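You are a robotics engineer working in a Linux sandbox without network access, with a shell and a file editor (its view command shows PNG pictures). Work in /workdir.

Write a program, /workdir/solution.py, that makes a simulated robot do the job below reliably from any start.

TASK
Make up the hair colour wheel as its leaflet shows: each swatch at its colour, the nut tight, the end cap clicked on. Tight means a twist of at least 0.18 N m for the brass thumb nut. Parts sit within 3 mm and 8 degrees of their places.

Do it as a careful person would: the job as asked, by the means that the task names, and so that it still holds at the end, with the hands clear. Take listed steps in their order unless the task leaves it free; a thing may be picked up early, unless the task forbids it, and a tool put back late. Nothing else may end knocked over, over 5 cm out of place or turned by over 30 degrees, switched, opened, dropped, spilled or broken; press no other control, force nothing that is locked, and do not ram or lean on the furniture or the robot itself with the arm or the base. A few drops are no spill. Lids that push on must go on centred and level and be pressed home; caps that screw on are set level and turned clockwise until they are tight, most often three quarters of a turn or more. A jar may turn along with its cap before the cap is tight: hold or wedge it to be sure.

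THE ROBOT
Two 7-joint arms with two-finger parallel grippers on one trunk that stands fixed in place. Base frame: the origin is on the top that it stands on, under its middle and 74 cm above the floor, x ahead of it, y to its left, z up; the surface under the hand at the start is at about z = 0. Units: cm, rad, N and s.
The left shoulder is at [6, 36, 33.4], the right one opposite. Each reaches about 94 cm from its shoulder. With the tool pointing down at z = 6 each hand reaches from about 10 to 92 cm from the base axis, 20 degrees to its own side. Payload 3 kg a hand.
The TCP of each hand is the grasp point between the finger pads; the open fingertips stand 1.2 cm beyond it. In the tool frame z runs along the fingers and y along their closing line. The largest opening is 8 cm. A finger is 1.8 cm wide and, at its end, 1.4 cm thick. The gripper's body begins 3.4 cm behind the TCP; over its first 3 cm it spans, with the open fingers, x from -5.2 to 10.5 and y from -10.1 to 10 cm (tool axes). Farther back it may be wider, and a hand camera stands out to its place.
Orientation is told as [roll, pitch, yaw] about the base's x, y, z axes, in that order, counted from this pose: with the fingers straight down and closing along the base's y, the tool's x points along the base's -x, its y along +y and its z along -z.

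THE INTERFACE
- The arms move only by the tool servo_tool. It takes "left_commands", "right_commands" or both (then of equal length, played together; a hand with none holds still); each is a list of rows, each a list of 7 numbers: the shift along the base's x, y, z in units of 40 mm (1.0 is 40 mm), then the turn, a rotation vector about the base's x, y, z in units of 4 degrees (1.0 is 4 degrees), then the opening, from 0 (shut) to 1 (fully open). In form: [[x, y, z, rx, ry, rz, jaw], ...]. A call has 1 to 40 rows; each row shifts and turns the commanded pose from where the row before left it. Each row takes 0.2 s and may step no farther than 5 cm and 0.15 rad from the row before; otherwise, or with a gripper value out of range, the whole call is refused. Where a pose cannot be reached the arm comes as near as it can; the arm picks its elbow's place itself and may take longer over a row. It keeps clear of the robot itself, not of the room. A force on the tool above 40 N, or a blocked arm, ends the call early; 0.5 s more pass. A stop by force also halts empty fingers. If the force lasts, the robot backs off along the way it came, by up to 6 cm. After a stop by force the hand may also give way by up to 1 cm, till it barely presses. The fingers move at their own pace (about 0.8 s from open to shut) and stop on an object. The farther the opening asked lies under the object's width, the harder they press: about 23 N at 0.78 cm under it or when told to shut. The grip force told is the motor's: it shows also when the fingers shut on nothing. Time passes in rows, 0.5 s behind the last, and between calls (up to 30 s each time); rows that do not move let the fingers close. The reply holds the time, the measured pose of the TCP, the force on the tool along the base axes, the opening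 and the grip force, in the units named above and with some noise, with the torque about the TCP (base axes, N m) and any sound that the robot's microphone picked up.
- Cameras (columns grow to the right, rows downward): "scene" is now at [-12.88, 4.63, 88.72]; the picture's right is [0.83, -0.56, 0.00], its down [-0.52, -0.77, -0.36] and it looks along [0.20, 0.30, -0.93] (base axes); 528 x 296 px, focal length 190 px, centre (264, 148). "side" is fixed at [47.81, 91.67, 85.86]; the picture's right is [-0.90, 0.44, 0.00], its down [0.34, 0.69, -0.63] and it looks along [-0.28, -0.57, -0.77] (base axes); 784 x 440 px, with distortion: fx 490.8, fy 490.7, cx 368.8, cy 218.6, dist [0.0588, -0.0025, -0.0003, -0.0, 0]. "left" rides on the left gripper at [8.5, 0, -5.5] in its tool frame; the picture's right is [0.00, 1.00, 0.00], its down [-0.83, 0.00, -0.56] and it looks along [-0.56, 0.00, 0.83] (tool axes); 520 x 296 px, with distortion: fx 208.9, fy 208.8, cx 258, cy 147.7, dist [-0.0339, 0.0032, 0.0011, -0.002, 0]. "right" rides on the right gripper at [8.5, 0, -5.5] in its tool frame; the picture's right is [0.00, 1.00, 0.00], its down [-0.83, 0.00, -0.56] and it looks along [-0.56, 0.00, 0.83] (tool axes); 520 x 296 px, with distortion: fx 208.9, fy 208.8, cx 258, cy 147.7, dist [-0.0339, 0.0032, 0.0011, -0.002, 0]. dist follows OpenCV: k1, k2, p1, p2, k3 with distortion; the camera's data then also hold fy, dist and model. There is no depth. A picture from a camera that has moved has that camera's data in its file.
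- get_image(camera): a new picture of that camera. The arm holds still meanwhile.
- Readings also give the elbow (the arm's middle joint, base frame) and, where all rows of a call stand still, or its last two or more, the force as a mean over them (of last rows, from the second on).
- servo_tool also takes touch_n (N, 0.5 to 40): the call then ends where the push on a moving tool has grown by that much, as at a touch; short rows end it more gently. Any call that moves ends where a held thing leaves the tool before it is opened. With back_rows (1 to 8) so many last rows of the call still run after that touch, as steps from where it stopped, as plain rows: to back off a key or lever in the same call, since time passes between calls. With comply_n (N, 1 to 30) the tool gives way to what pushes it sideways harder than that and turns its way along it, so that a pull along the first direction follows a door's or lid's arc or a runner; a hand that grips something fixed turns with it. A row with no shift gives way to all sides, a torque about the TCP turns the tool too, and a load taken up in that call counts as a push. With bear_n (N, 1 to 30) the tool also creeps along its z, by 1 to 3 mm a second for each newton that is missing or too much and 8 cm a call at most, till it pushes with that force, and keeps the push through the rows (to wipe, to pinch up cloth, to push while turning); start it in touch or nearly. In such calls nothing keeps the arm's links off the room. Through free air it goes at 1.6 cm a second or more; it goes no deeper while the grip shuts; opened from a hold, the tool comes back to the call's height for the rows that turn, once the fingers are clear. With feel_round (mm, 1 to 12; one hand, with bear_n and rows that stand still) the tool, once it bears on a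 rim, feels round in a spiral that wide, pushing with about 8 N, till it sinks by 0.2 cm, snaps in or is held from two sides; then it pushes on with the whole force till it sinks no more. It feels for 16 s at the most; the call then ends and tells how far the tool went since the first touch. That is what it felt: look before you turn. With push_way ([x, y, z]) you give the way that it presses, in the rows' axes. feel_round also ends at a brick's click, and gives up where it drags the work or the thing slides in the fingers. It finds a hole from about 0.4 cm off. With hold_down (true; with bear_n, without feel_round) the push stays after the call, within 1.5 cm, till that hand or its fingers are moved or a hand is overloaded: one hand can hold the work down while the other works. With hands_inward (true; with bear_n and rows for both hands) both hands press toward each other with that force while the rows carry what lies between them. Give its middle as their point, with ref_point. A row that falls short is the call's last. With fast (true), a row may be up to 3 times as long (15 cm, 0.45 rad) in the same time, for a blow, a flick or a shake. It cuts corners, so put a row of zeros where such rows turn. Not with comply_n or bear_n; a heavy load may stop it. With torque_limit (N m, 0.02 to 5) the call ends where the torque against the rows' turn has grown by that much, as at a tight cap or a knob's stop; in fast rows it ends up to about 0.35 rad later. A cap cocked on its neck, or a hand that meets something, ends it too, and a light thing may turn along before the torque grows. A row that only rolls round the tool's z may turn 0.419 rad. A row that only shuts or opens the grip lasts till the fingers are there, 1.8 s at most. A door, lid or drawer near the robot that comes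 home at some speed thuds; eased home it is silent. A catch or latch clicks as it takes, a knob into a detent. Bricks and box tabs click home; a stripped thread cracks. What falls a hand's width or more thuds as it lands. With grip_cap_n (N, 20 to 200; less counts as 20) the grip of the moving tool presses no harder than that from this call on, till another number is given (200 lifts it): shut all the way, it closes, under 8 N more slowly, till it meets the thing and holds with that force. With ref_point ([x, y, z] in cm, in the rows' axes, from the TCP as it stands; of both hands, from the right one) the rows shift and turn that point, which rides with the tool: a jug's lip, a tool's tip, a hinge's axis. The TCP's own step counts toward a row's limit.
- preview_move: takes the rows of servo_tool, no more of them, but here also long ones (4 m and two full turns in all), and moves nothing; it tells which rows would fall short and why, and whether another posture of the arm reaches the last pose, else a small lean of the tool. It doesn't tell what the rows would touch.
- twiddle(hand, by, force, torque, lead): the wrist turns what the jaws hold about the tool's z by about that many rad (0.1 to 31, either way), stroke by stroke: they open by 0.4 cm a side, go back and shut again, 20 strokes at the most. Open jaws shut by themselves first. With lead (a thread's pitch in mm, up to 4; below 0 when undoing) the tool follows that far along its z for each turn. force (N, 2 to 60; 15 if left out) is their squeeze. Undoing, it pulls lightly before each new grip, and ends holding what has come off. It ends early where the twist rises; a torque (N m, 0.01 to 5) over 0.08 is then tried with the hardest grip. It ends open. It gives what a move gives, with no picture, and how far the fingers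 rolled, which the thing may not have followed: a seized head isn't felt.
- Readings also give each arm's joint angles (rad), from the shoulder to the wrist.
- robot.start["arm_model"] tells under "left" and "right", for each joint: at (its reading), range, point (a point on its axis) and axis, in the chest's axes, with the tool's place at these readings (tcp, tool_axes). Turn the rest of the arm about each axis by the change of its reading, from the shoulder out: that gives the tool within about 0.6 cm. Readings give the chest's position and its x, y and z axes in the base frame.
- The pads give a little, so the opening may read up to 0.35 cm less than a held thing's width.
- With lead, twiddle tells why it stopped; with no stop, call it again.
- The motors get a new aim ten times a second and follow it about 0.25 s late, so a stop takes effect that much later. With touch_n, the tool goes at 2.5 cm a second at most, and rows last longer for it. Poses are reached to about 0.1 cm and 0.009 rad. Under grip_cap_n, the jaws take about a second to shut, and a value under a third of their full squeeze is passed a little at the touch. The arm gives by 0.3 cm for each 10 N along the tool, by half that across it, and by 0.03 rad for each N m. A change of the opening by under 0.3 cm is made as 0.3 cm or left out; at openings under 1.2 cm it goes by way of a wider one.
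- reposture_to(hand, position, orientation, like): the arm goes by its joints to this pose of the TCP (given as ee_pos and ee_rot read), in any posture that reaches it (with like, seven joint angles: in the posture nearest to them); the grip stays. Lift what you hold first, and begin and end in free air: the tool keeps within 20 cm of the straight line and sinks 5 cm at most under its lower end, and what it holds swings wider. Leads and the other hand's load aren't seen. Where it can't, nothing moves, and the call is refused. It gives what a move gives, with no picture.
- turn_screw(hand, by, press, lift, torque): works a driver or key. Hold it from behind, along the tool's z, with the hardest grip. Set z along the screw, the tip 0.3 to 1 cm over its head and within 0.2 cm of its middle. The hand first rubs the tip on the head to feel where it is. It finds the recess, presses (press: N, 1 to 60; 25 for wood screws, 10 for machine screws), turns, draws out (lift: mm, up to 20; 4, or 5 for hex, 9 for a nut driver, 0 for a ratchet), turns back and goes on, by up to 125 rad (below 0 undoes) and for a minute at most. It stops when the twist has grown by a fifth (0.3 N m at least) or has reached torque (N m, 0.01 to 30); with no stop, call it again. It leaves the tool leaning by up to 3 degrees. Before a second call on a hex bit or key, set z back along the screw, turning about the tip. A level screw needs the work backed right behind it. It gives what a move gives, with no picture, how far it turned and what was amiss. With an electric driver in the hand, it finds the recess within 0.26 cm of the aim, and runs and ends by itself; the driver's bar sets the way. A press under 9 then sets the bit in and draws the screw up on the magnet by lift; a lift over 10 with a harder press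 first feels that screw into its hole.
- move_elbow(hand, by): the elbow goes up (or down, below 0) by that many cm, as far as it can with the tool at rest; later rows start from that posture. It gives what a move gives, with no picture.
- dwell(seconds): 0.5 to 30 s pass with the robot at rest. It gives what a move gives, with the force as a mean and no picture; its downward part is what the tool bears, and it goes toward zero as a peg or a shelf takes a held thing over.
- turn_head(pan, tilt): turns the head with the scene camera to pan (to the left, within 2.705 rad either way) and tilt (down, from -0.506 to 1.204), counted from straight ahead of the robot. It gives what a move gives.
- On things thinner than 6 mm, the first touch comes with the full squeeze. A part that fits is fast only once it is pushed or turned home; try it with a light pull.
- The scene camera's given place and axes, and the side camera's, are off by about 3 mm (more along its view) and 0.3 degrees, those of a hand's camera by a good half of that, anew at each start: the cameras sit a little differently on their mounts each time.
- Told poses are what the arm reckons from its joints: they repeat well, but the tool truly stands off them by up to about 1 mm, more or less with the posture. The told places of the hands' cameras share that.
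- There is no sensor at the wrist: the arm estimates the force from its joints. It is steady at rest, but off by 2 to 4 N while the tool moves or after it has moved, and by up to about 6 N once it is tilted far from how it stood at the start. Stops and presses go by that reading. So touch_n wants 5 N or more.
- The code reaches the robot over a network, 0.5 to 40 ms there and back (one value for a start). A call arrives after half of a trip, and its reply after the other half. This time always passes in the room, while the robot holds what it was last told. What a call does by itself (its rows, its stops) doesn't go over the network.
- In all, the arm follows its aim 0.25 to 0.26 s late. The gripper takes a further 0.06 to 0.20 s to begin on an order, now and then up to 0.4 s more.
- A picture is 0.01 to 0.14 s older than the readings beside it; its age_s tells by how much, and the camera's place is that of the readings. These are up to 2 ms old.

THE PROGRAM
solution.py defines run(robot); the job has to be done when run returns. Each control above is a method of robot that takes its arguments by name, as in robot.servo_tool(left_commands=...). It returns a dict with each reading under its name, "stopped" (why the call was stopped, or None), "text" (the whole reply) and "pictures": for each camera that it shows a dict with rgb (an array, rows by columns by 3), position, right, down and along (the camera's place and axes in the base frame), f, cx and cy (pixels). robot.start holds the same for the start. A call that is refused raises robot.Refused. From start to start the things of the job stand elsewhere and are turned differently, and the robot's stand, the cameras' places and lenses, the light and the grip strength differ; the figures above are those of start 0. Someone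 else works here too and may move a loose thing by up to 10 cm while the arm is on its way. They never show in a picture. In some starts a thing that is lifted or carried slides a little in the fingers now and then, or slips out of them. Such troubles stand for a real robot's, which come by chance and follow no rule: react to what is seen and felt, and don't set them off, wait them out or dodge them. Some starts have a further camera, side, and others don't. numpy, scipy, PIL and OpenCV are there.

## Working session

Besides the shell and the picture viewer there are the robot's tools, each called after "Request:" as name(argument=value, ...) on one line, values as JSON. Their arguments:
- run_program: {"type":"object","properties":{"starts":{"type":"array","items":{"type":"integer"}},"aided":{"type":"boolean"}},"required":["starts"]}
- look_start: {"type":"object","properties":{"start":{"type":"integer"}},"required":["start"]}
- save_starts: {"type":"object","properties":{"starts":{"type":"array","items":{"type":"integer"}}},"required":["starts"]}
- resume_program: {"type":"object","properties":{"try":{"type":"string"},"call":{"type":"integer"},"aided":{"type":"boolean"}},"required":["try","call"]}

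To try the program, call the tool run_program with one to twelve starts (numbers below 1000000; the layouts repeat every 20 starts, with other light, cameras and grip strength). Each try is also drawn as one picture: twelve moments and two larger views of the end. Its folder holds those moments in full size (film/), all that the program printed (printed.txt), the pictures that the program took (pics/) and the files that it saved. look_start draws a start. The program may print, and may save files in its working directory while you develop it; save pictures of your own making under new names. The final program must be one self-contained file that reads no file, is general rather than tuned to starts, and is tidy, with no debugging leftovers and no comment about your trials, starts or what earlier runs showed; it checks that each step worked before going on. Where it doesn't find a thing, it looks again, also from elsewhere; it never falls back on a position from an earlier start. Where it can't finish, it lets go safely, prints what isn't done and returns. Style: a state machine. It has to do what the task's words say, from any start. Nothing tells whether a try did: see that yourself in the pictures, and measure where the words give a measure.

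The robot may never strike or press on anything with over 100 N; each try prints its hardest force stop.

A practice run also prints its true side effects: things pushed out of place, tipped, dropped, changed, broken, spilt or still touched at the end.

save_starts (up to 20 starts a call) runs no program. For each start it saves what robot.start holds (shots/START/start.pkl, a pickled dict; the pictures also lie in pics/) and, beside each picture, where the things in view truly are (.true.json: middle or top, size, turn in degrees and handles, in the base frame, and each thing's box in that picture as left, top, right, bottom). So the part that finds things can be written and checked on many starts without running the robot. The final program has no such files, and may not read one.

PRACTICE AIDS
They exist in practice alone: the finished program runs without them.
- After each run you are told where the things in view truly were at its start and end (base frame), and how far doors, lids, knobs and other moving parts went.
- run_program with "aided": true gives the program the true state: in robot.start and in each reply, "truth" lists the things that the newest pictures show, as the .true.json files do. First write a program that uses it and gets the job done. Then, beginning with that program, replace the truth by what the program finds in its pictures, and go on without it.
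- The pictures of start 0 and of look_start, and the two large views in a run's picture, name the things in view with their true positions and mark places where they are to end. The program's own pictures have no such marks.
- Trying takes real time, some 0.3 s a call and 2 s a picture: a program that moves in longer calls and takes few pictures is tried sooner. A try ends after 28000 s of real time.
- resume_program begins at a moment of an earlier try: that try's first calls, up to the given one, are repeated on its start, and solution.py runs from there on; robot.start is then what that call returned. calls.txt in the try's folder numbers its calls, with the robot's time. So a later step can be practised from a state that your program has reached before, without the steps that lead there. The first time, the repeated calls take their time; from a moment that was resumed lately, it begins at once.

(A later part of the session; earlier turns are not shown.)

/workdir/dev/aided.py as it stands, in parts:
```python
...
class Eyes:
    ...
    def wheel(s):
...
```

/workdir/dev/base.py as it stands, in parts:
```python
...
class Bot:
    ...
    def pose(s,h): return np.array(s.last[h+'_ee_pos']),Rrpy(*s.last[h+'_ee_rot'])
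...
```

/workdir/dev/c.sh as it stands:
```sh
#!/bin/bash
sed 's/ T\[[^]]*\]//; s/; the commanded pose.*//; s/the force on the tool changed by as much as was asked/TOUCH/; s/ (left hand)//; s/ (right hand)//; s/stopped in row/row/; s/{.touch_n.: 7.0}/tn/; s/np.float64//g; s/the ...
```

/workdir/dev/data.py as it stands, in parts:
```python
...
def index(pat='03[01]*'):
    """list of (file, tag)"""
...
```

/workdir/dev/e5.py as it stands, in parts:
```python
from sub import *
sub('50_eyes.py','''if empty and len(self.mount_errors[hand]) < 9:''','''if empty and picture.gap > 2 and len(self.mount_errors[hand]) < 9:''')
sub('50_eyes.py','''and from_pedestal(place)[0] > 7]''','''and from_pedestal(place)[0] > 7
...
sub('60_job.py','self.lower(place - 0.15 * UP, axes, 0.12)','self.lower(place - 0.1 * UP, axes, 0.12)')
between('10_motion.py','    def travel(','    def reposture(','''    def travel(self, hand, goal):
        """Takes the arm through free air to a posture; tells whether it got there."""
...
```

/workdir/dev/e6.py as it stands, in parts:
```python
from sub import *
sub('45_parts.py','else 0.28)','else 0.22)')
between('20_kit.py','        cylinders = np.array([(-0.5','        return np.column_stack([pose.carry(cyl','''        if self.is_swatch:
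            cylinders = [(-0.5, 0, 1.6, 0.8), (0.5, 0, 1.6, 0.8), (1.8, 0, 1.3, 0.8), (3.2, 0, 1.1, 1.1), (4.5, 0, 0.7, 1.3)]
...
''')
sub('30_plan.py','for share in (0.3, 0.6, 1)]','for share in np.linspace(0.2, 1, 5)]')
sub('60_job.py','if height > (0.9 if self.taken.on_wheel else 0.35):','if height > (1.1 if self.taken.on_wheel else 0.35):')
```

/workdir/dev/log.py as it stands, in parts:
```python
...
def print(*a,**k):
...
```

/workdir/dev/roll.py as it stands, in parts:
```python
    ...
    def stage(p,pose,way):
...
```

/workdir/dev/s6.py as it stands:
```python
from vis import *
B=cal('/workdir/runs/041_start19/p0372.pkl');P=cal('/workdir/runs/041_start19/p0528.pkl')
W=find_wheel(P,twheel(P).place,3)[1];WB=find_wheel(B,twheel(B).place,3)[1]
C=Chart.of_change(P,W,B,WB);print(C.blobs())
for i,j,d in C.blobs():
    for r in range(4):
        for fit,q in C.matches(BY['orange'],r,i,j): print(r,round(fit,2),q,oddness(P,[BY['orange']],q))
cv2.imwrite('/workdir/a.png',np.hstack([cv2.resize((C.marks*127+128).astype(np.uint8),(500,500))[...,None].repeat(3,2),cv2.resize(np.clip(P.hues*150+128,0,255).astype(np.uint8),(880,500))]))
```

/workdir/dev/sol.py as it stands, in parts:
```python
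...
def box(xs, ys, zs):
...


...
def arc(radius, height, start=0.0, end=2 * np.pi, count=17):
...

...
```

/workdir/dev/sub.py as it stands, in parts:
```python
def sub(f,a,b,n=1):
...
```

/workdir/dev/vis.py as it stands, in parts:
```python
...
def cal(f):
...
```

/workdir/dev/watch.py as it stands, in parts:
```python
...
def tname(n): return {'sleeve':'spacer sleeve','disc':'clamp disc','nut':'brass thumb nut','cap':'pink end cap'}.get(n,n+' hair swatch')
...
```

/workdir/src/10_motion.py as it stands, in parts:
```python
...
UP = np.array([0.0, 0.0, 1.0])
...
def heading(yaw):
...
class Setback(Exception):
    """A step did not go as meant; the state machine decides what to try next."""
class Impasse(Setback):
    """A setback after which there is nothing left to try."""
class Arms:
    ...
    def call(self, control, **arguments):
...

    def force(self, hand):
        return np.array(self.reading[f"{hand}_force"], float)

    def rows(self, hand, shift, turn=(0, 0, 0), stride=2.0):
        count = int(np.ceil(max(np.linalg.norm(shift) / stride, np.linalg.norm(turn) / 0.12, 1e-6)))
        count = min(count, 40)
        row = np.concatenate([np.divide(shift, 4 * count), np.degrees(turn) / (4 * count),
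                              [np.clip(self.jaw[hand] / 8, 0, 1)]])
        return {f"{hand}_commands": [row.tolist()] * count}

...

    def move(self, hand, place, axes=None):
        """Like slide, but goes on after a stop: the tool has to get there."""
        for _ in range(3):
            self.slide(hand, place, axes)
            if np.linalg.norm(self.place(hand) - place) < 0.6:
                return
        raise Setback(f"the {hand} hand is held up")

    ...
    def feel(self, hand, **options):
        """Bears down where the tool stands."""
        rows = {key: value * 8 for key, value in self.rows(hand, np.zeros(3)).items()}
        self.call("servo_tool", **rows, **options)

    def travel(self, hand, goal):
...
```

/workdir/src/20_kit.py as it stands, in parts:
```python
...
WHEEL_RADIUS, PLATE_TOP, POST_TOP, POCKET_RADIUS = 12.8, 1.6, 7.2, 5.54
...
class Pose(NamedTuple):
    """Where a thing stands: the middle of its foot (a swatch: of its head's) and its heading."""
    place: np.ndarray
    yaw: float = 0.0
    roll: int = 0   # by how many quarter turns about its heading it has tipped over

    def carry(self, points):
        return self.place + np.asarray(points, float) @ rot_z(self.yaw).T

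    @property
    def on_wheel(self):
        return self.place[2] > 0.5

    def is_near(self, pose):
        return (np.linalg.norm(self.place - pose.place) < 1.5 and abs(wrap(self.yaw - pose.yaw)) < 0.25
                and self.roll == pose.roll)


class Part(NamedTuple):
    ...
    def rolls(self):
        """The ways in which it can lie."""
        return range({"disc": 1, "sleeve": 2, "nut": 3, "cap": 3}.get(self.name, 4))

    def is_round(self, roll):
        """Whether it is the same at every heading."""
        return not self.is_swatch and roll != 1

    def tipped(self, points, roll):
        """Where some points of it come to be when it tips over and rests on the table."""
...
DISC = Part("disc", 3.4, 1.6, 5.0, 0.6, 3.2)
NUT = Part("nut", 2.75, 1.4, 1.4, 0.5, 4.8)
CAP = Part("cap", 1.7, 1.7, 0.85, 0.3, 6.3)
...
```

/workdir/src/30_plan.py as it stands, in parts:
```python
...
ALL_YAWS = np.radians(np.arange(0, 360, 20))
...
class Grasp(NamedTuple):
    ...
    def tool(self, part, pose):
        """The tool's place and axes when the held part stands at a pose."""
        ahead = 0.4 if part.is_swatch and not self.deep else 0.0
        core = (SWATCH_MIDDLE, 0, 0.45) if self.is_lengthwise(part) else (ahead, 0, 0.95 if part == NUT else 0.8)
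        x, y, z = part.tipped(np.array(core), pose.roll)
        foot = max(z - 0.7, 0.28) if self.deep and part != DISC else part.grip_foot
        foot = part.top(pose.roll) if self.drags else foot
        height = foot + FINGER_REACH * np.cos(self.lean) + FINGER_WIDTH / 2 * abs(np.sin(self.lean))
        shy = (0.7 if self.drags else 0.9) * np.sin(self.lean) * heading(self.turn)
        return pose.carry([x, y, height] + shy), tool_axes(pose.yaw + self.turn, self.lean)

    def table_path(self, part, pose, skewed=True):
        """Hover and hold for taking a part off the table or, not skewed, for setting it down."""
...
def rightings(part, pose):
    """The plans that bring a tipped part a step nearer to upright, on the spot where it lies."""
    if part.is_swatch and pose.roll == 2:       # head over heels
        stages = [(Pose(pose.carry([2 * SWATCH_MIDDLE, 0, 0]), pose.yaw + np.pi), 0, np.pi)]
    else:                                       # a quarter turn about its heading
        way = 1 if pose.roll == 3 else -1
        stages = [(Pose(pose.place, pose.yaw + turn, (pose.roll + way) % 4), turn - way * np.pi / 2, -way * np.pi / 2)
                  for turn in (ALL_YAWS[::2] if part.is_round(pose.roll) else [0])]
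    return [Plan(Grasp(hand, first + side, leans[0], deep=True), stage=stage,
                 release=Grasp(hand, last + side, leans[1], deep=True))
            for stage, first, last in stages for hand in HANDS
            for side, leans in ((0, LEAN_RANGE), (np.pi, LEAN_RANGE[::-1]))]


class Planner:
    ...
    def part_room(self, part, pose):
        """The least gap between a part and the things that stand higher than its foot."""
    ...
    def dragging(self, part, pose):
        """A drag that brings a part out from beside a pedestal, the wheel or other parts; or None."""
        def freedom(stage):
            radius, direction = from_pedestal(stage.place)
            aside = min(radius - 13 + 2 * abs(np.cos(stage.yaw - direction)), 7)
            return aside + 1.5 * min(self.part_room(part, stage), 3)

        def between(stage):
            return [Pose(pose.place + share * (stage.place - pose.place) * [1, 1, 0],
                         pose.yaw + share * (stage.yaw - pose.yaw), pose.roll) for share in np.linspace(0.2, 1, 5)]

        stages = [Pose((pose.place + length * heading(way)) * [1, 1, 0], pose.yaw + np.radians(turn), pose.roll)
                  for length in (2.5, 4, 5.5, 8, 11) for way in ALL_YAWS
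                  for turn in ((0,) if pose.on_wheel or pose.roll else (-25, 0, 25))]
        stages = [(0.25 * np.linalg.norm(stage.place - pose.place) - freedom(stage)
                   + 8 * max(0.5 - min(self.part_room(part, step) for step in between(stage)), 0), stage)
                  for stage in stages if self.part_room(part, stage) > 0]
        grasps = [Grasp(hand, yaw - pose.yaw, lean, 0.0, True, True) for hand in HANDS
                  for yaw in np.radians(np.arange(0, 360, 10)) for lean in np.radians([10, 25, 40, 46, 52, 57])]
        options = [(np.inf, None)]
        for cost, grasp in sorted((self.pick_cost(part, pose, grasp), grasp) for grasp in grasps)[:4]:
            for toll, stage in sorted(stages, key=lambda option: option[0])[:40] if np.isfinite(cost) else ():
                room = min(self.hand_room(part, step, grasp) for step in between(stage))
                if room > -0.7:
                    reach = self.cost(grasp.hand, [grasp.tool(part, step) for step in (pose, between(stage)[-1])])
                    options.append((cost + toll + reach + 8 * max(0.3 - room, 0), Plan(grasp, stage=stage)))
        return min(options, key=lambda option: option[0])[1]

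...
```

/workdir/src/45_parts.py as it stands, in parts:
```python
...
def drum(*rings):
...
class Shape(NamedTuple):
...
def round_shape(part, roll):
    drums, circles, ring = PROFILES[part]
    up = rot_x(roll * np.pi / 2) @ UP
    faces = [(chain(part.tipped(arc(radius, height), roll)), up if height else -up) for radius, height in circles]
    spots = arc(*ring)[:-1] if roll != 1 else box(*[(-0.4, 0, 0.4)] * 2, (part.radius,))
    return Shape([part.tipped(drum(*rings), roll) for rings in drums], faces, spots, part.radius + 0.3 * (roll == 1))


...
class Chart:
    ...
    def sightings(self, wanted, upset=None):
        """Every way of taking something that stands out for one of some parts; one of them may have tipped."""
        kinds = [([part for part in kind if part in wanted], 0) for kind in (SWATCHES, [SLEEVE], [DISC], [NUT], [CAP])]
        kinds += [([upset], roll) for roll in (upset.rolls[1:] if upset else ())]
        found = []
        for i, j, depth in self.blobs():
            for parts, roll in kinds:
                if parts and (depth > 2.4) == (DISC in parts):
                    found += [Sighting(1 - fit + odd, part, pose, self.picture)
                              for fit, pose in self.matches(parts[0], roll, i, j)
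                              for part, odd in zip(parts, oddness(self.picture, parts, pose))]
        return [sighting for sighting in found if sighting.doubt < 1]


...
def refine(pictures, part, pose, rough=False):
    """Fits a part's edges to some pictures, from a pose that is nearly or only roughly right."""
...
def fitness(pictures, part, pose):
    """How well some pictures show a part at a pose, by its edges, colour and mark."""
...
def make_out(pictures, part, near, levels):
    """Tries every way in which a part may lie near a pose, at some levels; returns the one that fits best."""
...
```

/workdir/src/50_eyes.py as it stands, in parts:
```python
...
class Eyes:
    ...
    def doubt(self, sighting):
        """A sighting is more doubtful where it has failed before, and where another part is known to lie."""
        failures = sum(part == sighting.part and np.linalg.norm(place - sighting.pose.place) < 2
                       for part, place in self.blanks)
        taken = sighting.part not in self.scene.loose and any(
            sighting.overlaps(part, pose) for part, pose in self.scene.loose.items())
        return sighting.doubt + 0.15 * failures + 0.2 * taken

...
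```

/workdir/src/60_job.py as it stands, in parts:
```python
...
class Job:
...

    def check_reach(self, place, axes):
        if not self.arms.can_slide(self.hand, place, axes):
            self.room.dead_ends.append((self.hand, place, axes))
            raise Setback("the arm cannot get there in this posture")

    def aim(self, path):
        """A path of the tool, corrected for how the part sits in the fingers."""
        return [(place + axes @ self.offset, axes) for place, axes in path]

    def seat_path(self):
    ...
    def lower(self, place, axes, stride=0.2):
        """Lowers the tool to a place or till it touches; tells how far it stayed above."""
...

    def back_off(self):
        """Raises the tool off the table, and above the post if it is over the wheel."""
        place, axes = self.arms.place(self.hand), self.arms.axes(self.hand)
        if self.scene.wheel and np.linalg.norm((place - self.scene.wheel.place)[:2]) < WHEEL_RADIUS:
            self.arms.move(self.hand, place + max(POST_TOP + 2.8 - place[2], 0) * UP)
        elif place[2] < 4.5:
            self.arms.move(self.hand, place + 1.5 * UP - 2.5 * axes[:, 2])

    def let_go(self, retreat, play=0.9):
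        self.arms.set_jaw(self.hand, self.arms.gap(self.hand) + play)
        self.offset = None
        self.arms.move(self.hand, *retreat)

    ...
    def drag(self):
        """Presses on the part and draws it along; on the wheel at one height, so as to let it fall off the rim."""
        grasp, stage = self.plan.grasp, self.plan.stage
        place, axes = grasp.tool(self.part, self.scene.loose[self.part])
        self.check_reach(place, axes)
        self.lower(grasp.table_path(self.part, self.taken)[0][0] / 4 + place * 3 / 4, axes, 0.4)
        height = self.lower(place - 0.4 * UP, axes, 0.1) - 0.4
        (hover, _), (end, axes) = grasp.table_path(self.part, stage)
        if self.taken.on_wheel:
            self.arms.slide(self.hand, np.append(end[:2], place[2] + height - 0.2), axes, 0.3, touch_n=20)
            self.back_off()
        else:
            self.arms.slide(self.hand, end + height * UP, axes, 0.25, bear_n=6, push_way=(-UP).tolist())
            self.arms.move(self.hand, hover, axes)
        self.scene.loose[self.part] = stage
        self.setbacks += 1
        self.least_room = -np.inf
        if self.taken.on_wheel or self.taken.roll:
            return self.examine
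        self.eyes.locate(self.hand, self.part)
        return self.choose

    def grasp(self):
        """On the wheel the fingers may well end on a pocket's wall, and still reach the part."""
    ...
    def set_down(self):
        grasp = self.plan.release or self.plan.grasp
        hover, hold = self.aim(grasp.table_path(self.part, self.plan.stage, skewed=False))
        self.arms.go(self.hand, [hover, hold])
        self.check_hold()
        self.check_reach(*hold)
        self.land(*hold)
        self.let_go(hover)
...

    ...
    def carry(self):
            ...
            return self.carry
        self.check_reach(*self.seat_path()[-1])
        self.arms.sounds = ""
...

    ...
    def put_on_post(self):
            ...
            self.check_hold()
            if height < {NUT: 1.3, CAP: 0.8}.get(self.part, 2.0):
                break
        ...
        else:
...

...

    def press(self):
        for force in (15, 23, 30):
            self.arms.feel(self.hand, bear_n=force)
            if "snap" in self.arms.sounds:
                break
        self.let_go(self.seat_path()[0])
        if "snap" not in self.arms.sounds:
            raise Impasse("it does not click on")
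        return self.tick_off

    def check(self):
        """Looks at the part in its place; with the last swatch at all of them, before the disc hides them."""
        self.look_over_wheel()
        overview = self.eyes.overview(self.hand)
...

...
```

```bash
cd /workdir; n=$(grep -n "click on" runs/041_start12/log.txt | head -1 | cut -d: -f1); sed -n "$((n-28)),$((n+1))p" runs/041_start12/log.txt | dev/c.sh "" 250; echo; n=$(grep -n "snap" runs/040_start0/log.txt | tail -1 | cut -d: -f1); sed -n "$((n-4)),$((n+2))p" runs/040_start0/log.txt | dev/c.sh "" 250
```

```text
     TRUE examine cap [46.9, 51.4, 0.9] -31.0 131 [-0.5, 2.4]
!! see 1013 cap n3 r0 [46.8 51.3  0. ] f0.53 e0.2,-0.1 t131 WRONG
  #1014 t2021.7 servo l  p[46.73,51.51,7.76] r[0.0,0.0,-1.396] F[0.9,-0.8,-0.3] g2.86 
  #1015 t2023.9 repos l  p[46.77,51.24,7.51] r[-0.005,0.0,-0.348] F[0.9,-0.3,0.3] g2.86 dq 0.02 
     PLAN cap left [340.   0.   0.] direct None room 7.29
  #1016 pic left hover cap
     TRUE hover cap [46.9, 51.4, 0.9] -31.0 131 [-0.5, 2.4]
!! see 1016 cap n1 r0 [46.7 51.   0. ] f0.45 e0.4,-0.1 t131 WRONG
  #1018 t2026.4 servo l tn p[46.76,51.12,3.07] r[0.007,-0.002,-0.35] F[0.8,-0.5,0.5] g2.86 
  #1019 t2028.3 servo l tn p[46.79,51.0,1.53] r[-0.005,0.003,-0.351] F[1.0,-1.0,-0.5] g2.86 
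  #1020 t2029.5 servo l  p[46.78,51.01,1.52] r[-0.005,0.002,-0.349] F[0.9,-1.1,-0.7] g1.62 
  #1021 t2030.6 servo l  p[46.7,50.98,7.47] r[0.003,0.004,-0.349] F[0.8,-0.1,-0.6] g1.62 
  #1022 reposture_to REFUSED it found no way there; nothing moved {'position': [46.38, 58.08, 21.58], 'orientation': [0.44, -0.42, -0.25], 'like': [-0.42, -0.06, 0.2, 2.7, 1.26, -0.21, -1.7]}
  #1023 t2032.3 repos l  p[50.37,53.83,15.16] r[0.174,-0.324,-0.311] F[0.2,-0.1,-1.9] g1.62 dq 0.03 
  #1024 t2033.9 repos l  p[46.39,58.03,21.5] r[0.44,-0.421,-0.253] F[2.0,-0.9,-2.0] g1.62 dq 0.11 
  #1025 reposture_to REFUSED it found no way there; nothing moved {'position': [31.01, 25.43, 10.32], 'orientation': [0.0, 0.0, -0.7], 'like': [-0.4, 0.25, 0.94, 2.61, 2.65, -0.43, -2.86]}
  #1026 t2035.6 repos l  p[42.69,43.28,13.88] r[0.316,-0.195,-0.442] F[1.1,-0.6,-2.4] g1.62 dq 0.02 
  #1027 t2037.3 repos l  p[31.0,25.38,10.28] r[-0.002,-0.002,-0.702] F[0.9,0.6,-0.6] g1.62 dq 0.01 
  #1028 pic left wheel cap
     TRUE wheel cap [30.9, 25.6, 9.9] -27.0 143 [8.6, 11.2]
  #1030 t2039.0 servo l tn p[30.94,25.29,9.96] r[-0.002,-0.002,-0.693] F[-0.1,0.5,-0.4] g1.62 
  #1031 t2041.5 servo l tn p[30.94,25.25,8.52] r[0.005,0.005,-0.702] F[1.4,-0.4,2.4] g1.62 row 10: TOUCH
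  #1032 t2043.7 servo l {'bear_n': 15} p[30.99,25.25,8.48] r[0.007,0.005,-0.702] F[1.3,-0.3,15.1] g1.62 
  #1033 t2045.8 servo l {'bear_n': 23} p[30.95,25.24,8.47] r[0.009,0.005,-0.702] F[1.7,-0.3,23.2] g1.62 
  #1034 t2048.0 servo l {'bear_n': 30} p[30.98,25.23,8.44] r[0.011,0.005,-0.702] F[1.2,-0.1,30.0] g1.62 
  #1035 t2050.3 servo l  p[31.03,25.23,8.52] r[0.011,0.007,-0.702] F[0.9,0.3,0.9] g2.52 
  #1036 t2051.1 servo l  p[30.81,25.26,9.43] r[-0.007,0.0,-0.695] F[1.0,-1.4,-0.2] g2.52 
  #1037 t2051.8 servo l  p[30.9,25.28,10.31] r[-0.001,-0.007,-0.703] F[0.9,-0.5,1.2] g2.52 
cap: it does not click on
  #1038 t2052.6 servo l  p[30.89,25.27,10.29] r[-0.001,-0.007,-0.703] F[1.0,-0.3,1.2] g2.52 

  #1273 pic right wheel cap
     TRUE wheel cap [28.8, 27.7, 9.6] -55.0 1 [8.8, 10.5]
  #1275 t2461.9 servo r tn p[28.82,27.8,10.05] r[0.001,-0.002,-0.004] F[-2.3,0.4,-0.4] g1.62 
  #1276 t2464.8 servo r tn p[28.77,27.78,7.93] r[-0.005,0.004,-0.003] F[-3.1,0.3,0.8] g1.62 
  #1277 t2467.0 servo r {'bear_n': 15} p[28.74,27.78,7.78] r[-0.002,0.003,0.0] F[-6.1,-5.8,15.0] g1.6 heard: snap
  #1278 t2468.3 servo r  p[28.74,27.77,7.77] r[-0.002,0.003,-0.002] F[-2.2,0.1,0.4] g2.5 
  #1279 t2469.2 servo r  p[28.82,27.73,9.63] r[-0.002,0.003,0.0] F[-1.5,0.5,-1.1] g2.5 
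```

```bash
cd /workdir; rm -rf src_v3; cp -r src src_v3; cd dev; cat > e1.py <<'EOF'
from sub import *
# previews of whole paths
between('10_motion.py','    def rows(self, hand, shift','    def move(self, hand, place','''    def rows(self, hand, path, stride=2.0):
        """The rows that take the tool through some poses, along straight lines."""
        rows, here = [], (self.place(hand), self.axes(hand))
        for place, axes in path:
            axes = here[1] if axes is None else axes
            shift, turn = place - here[0], Rotation.from_matrix(axes @ here[1].T).as_rotvec()
            count = int(np.ceil(max(np.linalg.norm(shift) / stride, np.linalg.norm(turn) / 0.12, 1e-6)))
            count = min(count, 40 // len(path))
            row = np.append(np.append(shift, np.degrees(turn)) / (4 * count), np.clip(self.jaw[hand] / 8, 0, 1))
            rows += [row.tolist()] * count
            here = place, axes
        return rows

    def servo(self, hand, rows, **options):
        return self.call("servo_tool", **{f"{hand}_commands": rows}, **options)

    def can_slide(self, hand, path):
        reply = self.robot.preview_move(**{f"{hand}_commands": self.rows(hand, path, 1.0)})
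        return "fall short" not in reply["text"]

    def slide(self, hand, place, axes=None, stride=2.0, **options):
        """Moves the tool along a straight line; tells whether it ran without a stop."""
        return not self.servo(hand, self.rows(hand, [(place, axes)], stride), **options)["stopped"]

''')
sub('10_motion.py','''        rows = {key: value * 8 for key, value in self.rows(hand, np.zeros(3)).items()}
        self.call("servo_tool", **rows, **options)
''','''        self.servo(hand, self.rows(hand, [(self.place(hand), None)] * 8), **options)
''')
sub('10_motion.py','''    def force(self, hand):
        return np.array(self.reading[f"{hand}_force"], float)

''','')
between('60_job.py','    def check_reach(self','    def aim(self','''    def check_reach(self, *path):
        if not self.arms.can_slide(self.hand, path):
            self.room.dead_ends += [(self.hand, *pose) for pose in path]
            raise Setback("the arm cannot get there in this posture")

''')
sub('60_job.py','self.check_reach(*hold)','self.check_reach(hold)')
sub('60_job.py','self.check_reach(*self.seat_path()[-1])','self.check_reach(self.seat_path()[-1])')
between('60_job.py','    def back_off(self)','    def let_go(self','''    def back_off(self):
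        """Raises the tool off the table, and above the post if it is over the wheel; slantwise if need be."""
        place, axes = self.arms.place(self.hand), self.arms.axes(self.hand)
        if self.scene.wheel and np.linalg.norm((place - self.scene.wheel.place)[:2]) < WHEEL_RADIUS:
            place = place + max(POST_TOP + 2.8 - place[2], 0) * UP
        elif place[2] < 4.5:
            place = place + 1.5 * UP - 2.5 * axes[:, 2]
        goals = [place] + [place + length * heading(way) for length in (2, 5) for way in ALL_YAWS[::3]]
        self.arms.move(self.hand, next((goal for goal in goals if self.arms.can_slide(self.hand, [(goal, None)])), place))

''')
between('60_job.py','''        place, axes = grasp.tool(self.part, self.scene.loose[self.part])
''','        self.scene.loose[self.part] = stage\n','''        (above, _), (place, axes) = grasp.table_path(self.part, self.scene.loose[self.part])
        (hover, _), (end, end_axes) = grasp.table_path(self.part, stage)
        if self.taken.on_wheel:
            hover, end = hover + PLATE_TOP * UP, np.append(end[:2], place[2])
        self.check_reach((place, axes), (end, end_axes), (hover, end_axes))
        self.lower((above + 3 * place) / 4, axes, 0.4)
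        height = self.lower(place - 0.4 * UP, axes, 0.1) - 0.4
        if self.taken.on_wheel:
            self.arms.slide(self.hand, end + (height - 0.2) * UP, end_axes, 0.3, touch_n=20)
            self.back_off()
        else:
            self.arms.slide(self.hand, end + height * UP, end_axes, 0.25, bear_n=6, push_way=(-UP).tolist())
            self.arms.move(self.hand, hover, end_axes)
''')
sub('60_job.py','self.check_reach(place, axes)','self.check_reach((place, axes))')
sub('30_plan.py','''            return aside + 1.5 * min(self.part_room(part, stage), 3)''','''            return aside + 1.5 * min(self.part_room(part, stage), 2.5)''')
sub('30_plan.py','0.25 * np.linalg.norm(stage.place - pose.place) - freedom(stage)','0.4 * np.linalg.norm(stage.place - pose.place) - freedom(stage)')
sub('30_plan.py','''        shy = (0.7 if self.drags else 0.9) * np.sin(self.lean) * heading(self.turn)
''','''        shy = (0.7 * (not pose.roll) if self.drags else 0.9) * np.sin(self.lean) * heading(self.turn)
''')
# the cap on its chamfer
sub('20_kit.py','''        """The ways in which it can lie."""
        return range({"disc": 1, "sleeve": 2, "nut": 3, "cap": 3}.get(self.name, 4))''','''        """The ways in which it can lie; the cap also rests on its chamfer."""
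        return {"disc": (0,), "sleeve": (0, 1), "nut": (0, 1, 2), "cap": (0, 1, 1.5, 2)}.get(self.name, (0, 1, 2, 3))''')
sub('20_kit.py','return not self.is_swatch and roll != 1','return not self.is_swatch and roll % 2 == 0')
sub('20_kit.py','    roll: int = 0   # by','    roll: float = 0     # by')
sub('30_plan.py','(pose.roll + way) % 4), turn - way * np.pi / 2, -way * np.pi / 2)','int(pose.roll + way) % 4), turn - way * np.pi / 2, -way * np.pi / 2)')
sub('45_parts.py','''    spots = arc(*ring)[:-1] if roll != 1 else box(*[(-0.4, 0, 0.4)] * 2, (part.radius,))
    return Shape([part.tipped(drum(*rings), roll) for rings in drums], faces, spots, part.radius + 0.3 * (roll == 1))''','''    solids = [part.tipped(drum(*rings), roll) for rings in drums]
    if part.is_round(roll):
        return Shape(solids, faces, arc(*ring)[:-1], part.radius)
    return Shape(solids, faces, box(*[(-0.4, 0, 0.4)] * 2, (part.radius,)), part.radius + 0.3)''')
sub('45_parts.py','if parts and (depth > 2.4) == (DISC in parts):','if parts and (len(wanted) == 1 or (depth > 2.4) == (DISC in parts)):')
sub('50_eyes.py','0.2 * taken','0.4 * taken')
sub('60_job.py','{NUT: 1.3, CAP: 0.8}','{NUT: 1.3, CAP: 0.6}')
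between('60_job.py','    def press(self)','    def check(self)','''    def press(self):
        hover, (place, _) = self.seat_path()
        for force in (15, 23, 30):
            self.arms.feel(self.hand, bear_n=force)
            if "snap" in self.arms.sounds:
                self.let_go(hover)
                return self.tick_off
        if self.arms.place(self.hand)[2] > place[2] + 0.35:
            raise Setback("it does not go onto the post's end")
        self.let_go(hover)
        raise Impasse("it does not click on")

''')
EOF
python3 e1.py; sed -i 's/abs(t\[.tilt.\]-(0,90,180,90)\[q.roll\])>40/abs(t["tilt"]-90*min(q.roll,4-q.roll))>30/' watch.py; ./mk.sh < watch.py; grep -n "\.force(\|rows_to\|can_slide" /workdir/src/*.py; cat > s7.py <<'EOF'
from vis import *
import time
# make_out on all recorded cap triples
I=index('0[34][019]*');k=0;seen=set()
while k<len(I):
    f,t=I[k]
    if not(t=='examine cap' and [x[1] for x in I[k:k+3]]==[t]*3): k+=1;continue
    L=[cal(g) for g,_ in I[k:k+3]];k+=3;p=CAP;T={}
    for P in L: T|=P.T
    if tname(p.name) not in T: continue
    tr=T[tname(p.name)];c=np.array(tr['centre']);key=(f.split('/')[-2],*c.round())
    if key in seen or np.linalg.norm((np.mean([P.place for P in L],0)-c)[:2])>6: continue
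    seen.add(key);near=Pose(np.append(c[:2]+.3,1.6*(c[2]>2)));t0=time.time()
    q=make_out(L,p,near,[near.place[2]]);e=q.carry(p.tipped(np.array([0,0,p.height/2]),q.roll))-c
    al={r:max(fitness(L,p,refine(L,p,Pose(q.place,y,r),True)) for y in np.arange(8)*np.pi/4) for r in p.rolls}
    print(f[-22:],'tilt',tr['tilt'],'r',q.roll,'e',e.round(1),{r:round(v,2) for r,v in al.items()},flush=True)
EOF
timeout 500 python3 s7.py; timeout 100 python3 s6.py | head -3
```

```text
/workdir/src/10_motion.py:376:    def can_slide(self, hand, path):
/workdir/src/60_job.py:93:        if not self.arms.can_slide(self.hand, path):
/workdir/src/60_job.py:128:        self.arms.move(self.hand, next((goal for goal in goals if self.arms.can_slide(self.hand, [(goal, None)])), place))
s/039_start2/p0805.pkl tilt 90 r 1 e [0.  0.  0.1] {0: np.float64(0.5), 1: np.float64(0.62), 1.5: np.float64(0.52), 2: np.float64(0.48)}
s/039_start2/p0847.pkl tilt 88 r 1 e [-0.1  0.   0.2] {0: np.float64(0.48), 1: np.float64(0.65), 1.5: np.float64(0.55), 2: np.float64(0.5)}
s/040_start0/p1020.pkl tilt 0 r 0 e [ 0.  -0.  -0.1] {0: np.float64(0.7), 1: np.float64(0.61), 1.5: np.float64(0.48), 2: np.float64(0.51)}
s/040_start0/p1056.pkl tilt 88 r 1 e [-0. -0. -0.] {0: np.float64(0.55), 1: np.float64(0.6), 1.5: np.float64(0.48), 2: np.float64(0.41)}
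s/040_start0/p1196.pkl tilt 90 r 1 e [-0. -0. -0.] {0: np.float64(0.52), 1: np.float64(0.59), 1.5: np.float64(0.48), 2: np.float64(0.44)}
s/040_start0/p1227.pkl tilt 88 r 1 e [-0. -0.  0.] {0: np.float64(0.57), 1: np.float64(0.65), 1.5: np.float64(0.49), 2: np.float64(0.43)}
s/040_start2/p0777.pkl tilt 156 r 1.5 e [-0.4 -0.1  0.1] {0: np.float64(0.46), 1: np.float64(0.48), 1.5: np.float64(0.48), 2: np.float64(0.47)}
s/040_start2/p0810.pkl tilt 180 r 2 e [-0.  0. -0.] {0: np.float64(0.57), 1: np.float64(0.5), 1.5: np.float64(0.48), 2: np.float64(0.57)}
s/040_start2/p0944.pkl tilt 180 r 2 e [ 0.1  0.  -0.1] {0: np.float64(0.48), 1: np.float64(0.47), 1.5: np.float64(0.4), 2: np.float64(0.63)}
s/040_start2/p0970.pkl tilt 88 r 1 e [-0. -0.  0.] {0: np.float64(0.57), 1: np.float64(0.61), 1.5: np.float64(0.47), 2: np.float64(0.42)}
s/040_start2/p0996.pkl tilt 88 r 1 e [0. 0. 0.] {0: np.float64(0.55), 1: np.float64(0.62), 1.5: np.float64(0.49), 2: np.float64(0.39)}
/041_start12/p1007.pkl tilt 131 r 1.5 e [-0.1 -0.1 -0.1] {0: np.float64(0.54), 1: np.float64(0.5), 1.5: np.float64(0.55), 2: np.float64(0.44)}
[(np.int64(113), np.int64(170), np.float32(2.547468)), (np.int64(124), np.int64(125), np.float32(0.68778235)), (np.int64(126), np.int64(140), np.float32(0.8503942))]
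0 0.47 Pose(place=array([28.863, 43.7  ,  1.6  ]), yaw=np.float64(0.0), roll=0) [0.297]
0 0.42 Pose(place=array([33.029, 43.318,  1.6  ]), yaw=np.float64(2.9670597283903604), roll=0) [0.255]
```

```bash
cd /workdir/dev; nproc; (for g in "4 6 19" "0 1 2 3" "5 7 8 9" "10 11 12 13" "14 15 16 17 18"; do timeout 560 python3 plan_t.py $g > pt_${g%% *}.txt 2>&1 & done; wait); cat pt_4.txt pt_0.txt pt_5.txt pt_10.txt pt_14.txt | cut -c1-330
```

```text
2
4 29s black/l L20 s0.8,4.5 f12.5 | DRAGF:orange/l L57 k0 s1.3 f3.3
6 46s F:sleeve/l L45 k0 s1.2 f2.5 | F:red/r L-15 k38 s1.0 f4.4 | DRAGF:orange/l L57 k0 s1.4 f0.8 | F:orange/r L-23 k20 s1.3 f0.3 | F:blue/l L45 k20 s1.9 f2.5 | F:nut/l L-23 k0 s1.8 f17.1
19 21s F:sleeve/l L45 k0 s3.9 f3.1 | DRAGF:grey/l L57 k0 s2.3 f1.9 | F:grey/r L-15 k20 s3.2 f4.1
0 13s blue/l L-18 s3.3,0.5 f3.2
1 23s F:black/r L-23 k0 s2.0 f4.0 | F:gold/l L-23 k20 s3.1 f5.4
2 18s !!sleeve [28. 86.] neither arm reaches its place on the wheel | F:orange/l L45 k-38 s2.5 f3.3 | orange/l L-18 s4.4,0.2 f3.2 | F:gold/r L-23 k0 s3.3 f5.0 | !!grey [ 3. 21.] neither arm reaches its place on the wheel | cap/l L0 s4.0,0.7 f13.8
3 25s sleeve/l L0 s0.7,10.5 f5.2 | F:black/r L45 k20 s2.8 f2.1 | F:nut/r L45 k0 s3.9 f23.5
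5 17s F:sleeve/l L51 k0 s0.9 f3.1
7 22s F:disc/l L-23 k0 s3.0 f12.3
8 24s F:cap/r L-23 k0 s3.1 f17.8
9 26s F:sleeve/r L-23 k0 s1.9 f3.7 | F:gold/r L45 k-38 s2.2 f6.4 | F:grey/l L35 k38 s1.1 f1.8
10 32s F:black/l L-23 k38 s2.5 f0.6 | F:red/r L25 k-20 s1.4 f7.3 | F:white/r L-15 k20 s3.2 f2.5 | F:nut/r L0 k0 s3.0 f27.8
11 27s F:orange/l L51 k0 s0.9 f1.6 | F:white/l L0 k0 s4.6 f6.6 | F:grey/r L0 k0 s2.9 f4.7
12 20s F:blue/l L45 k-38 s1.7 f13.4
13 14s sleeve/l L0 s0.5,7.2 f7.0 | F:nut/r L45 k0 s2.5 f21.3
14 25s F:orange/l L45 k0 s2.8 f2.5 | F:gold/l L-15 k-20 s3.2 f3.7
15 20s F:nut/l L-30 k0 s0.7 f18.4
16 21s F:sleeve/r L-30 k0 s1.0 f1.5
17 23s F:black/r L51 k20 s0.9 f1.7 | F:nut/r L45 k0 s3.9 f25.6
18 14s F:gold/r L45 k-20 s1.2 f2.9 | F:white/l L51 k-38 s0.6 f4.3 | F:blue/r L-15 k-38 s3.6 f1.4 | F:cap/r L-23 k0 s1.7 f9.2
```

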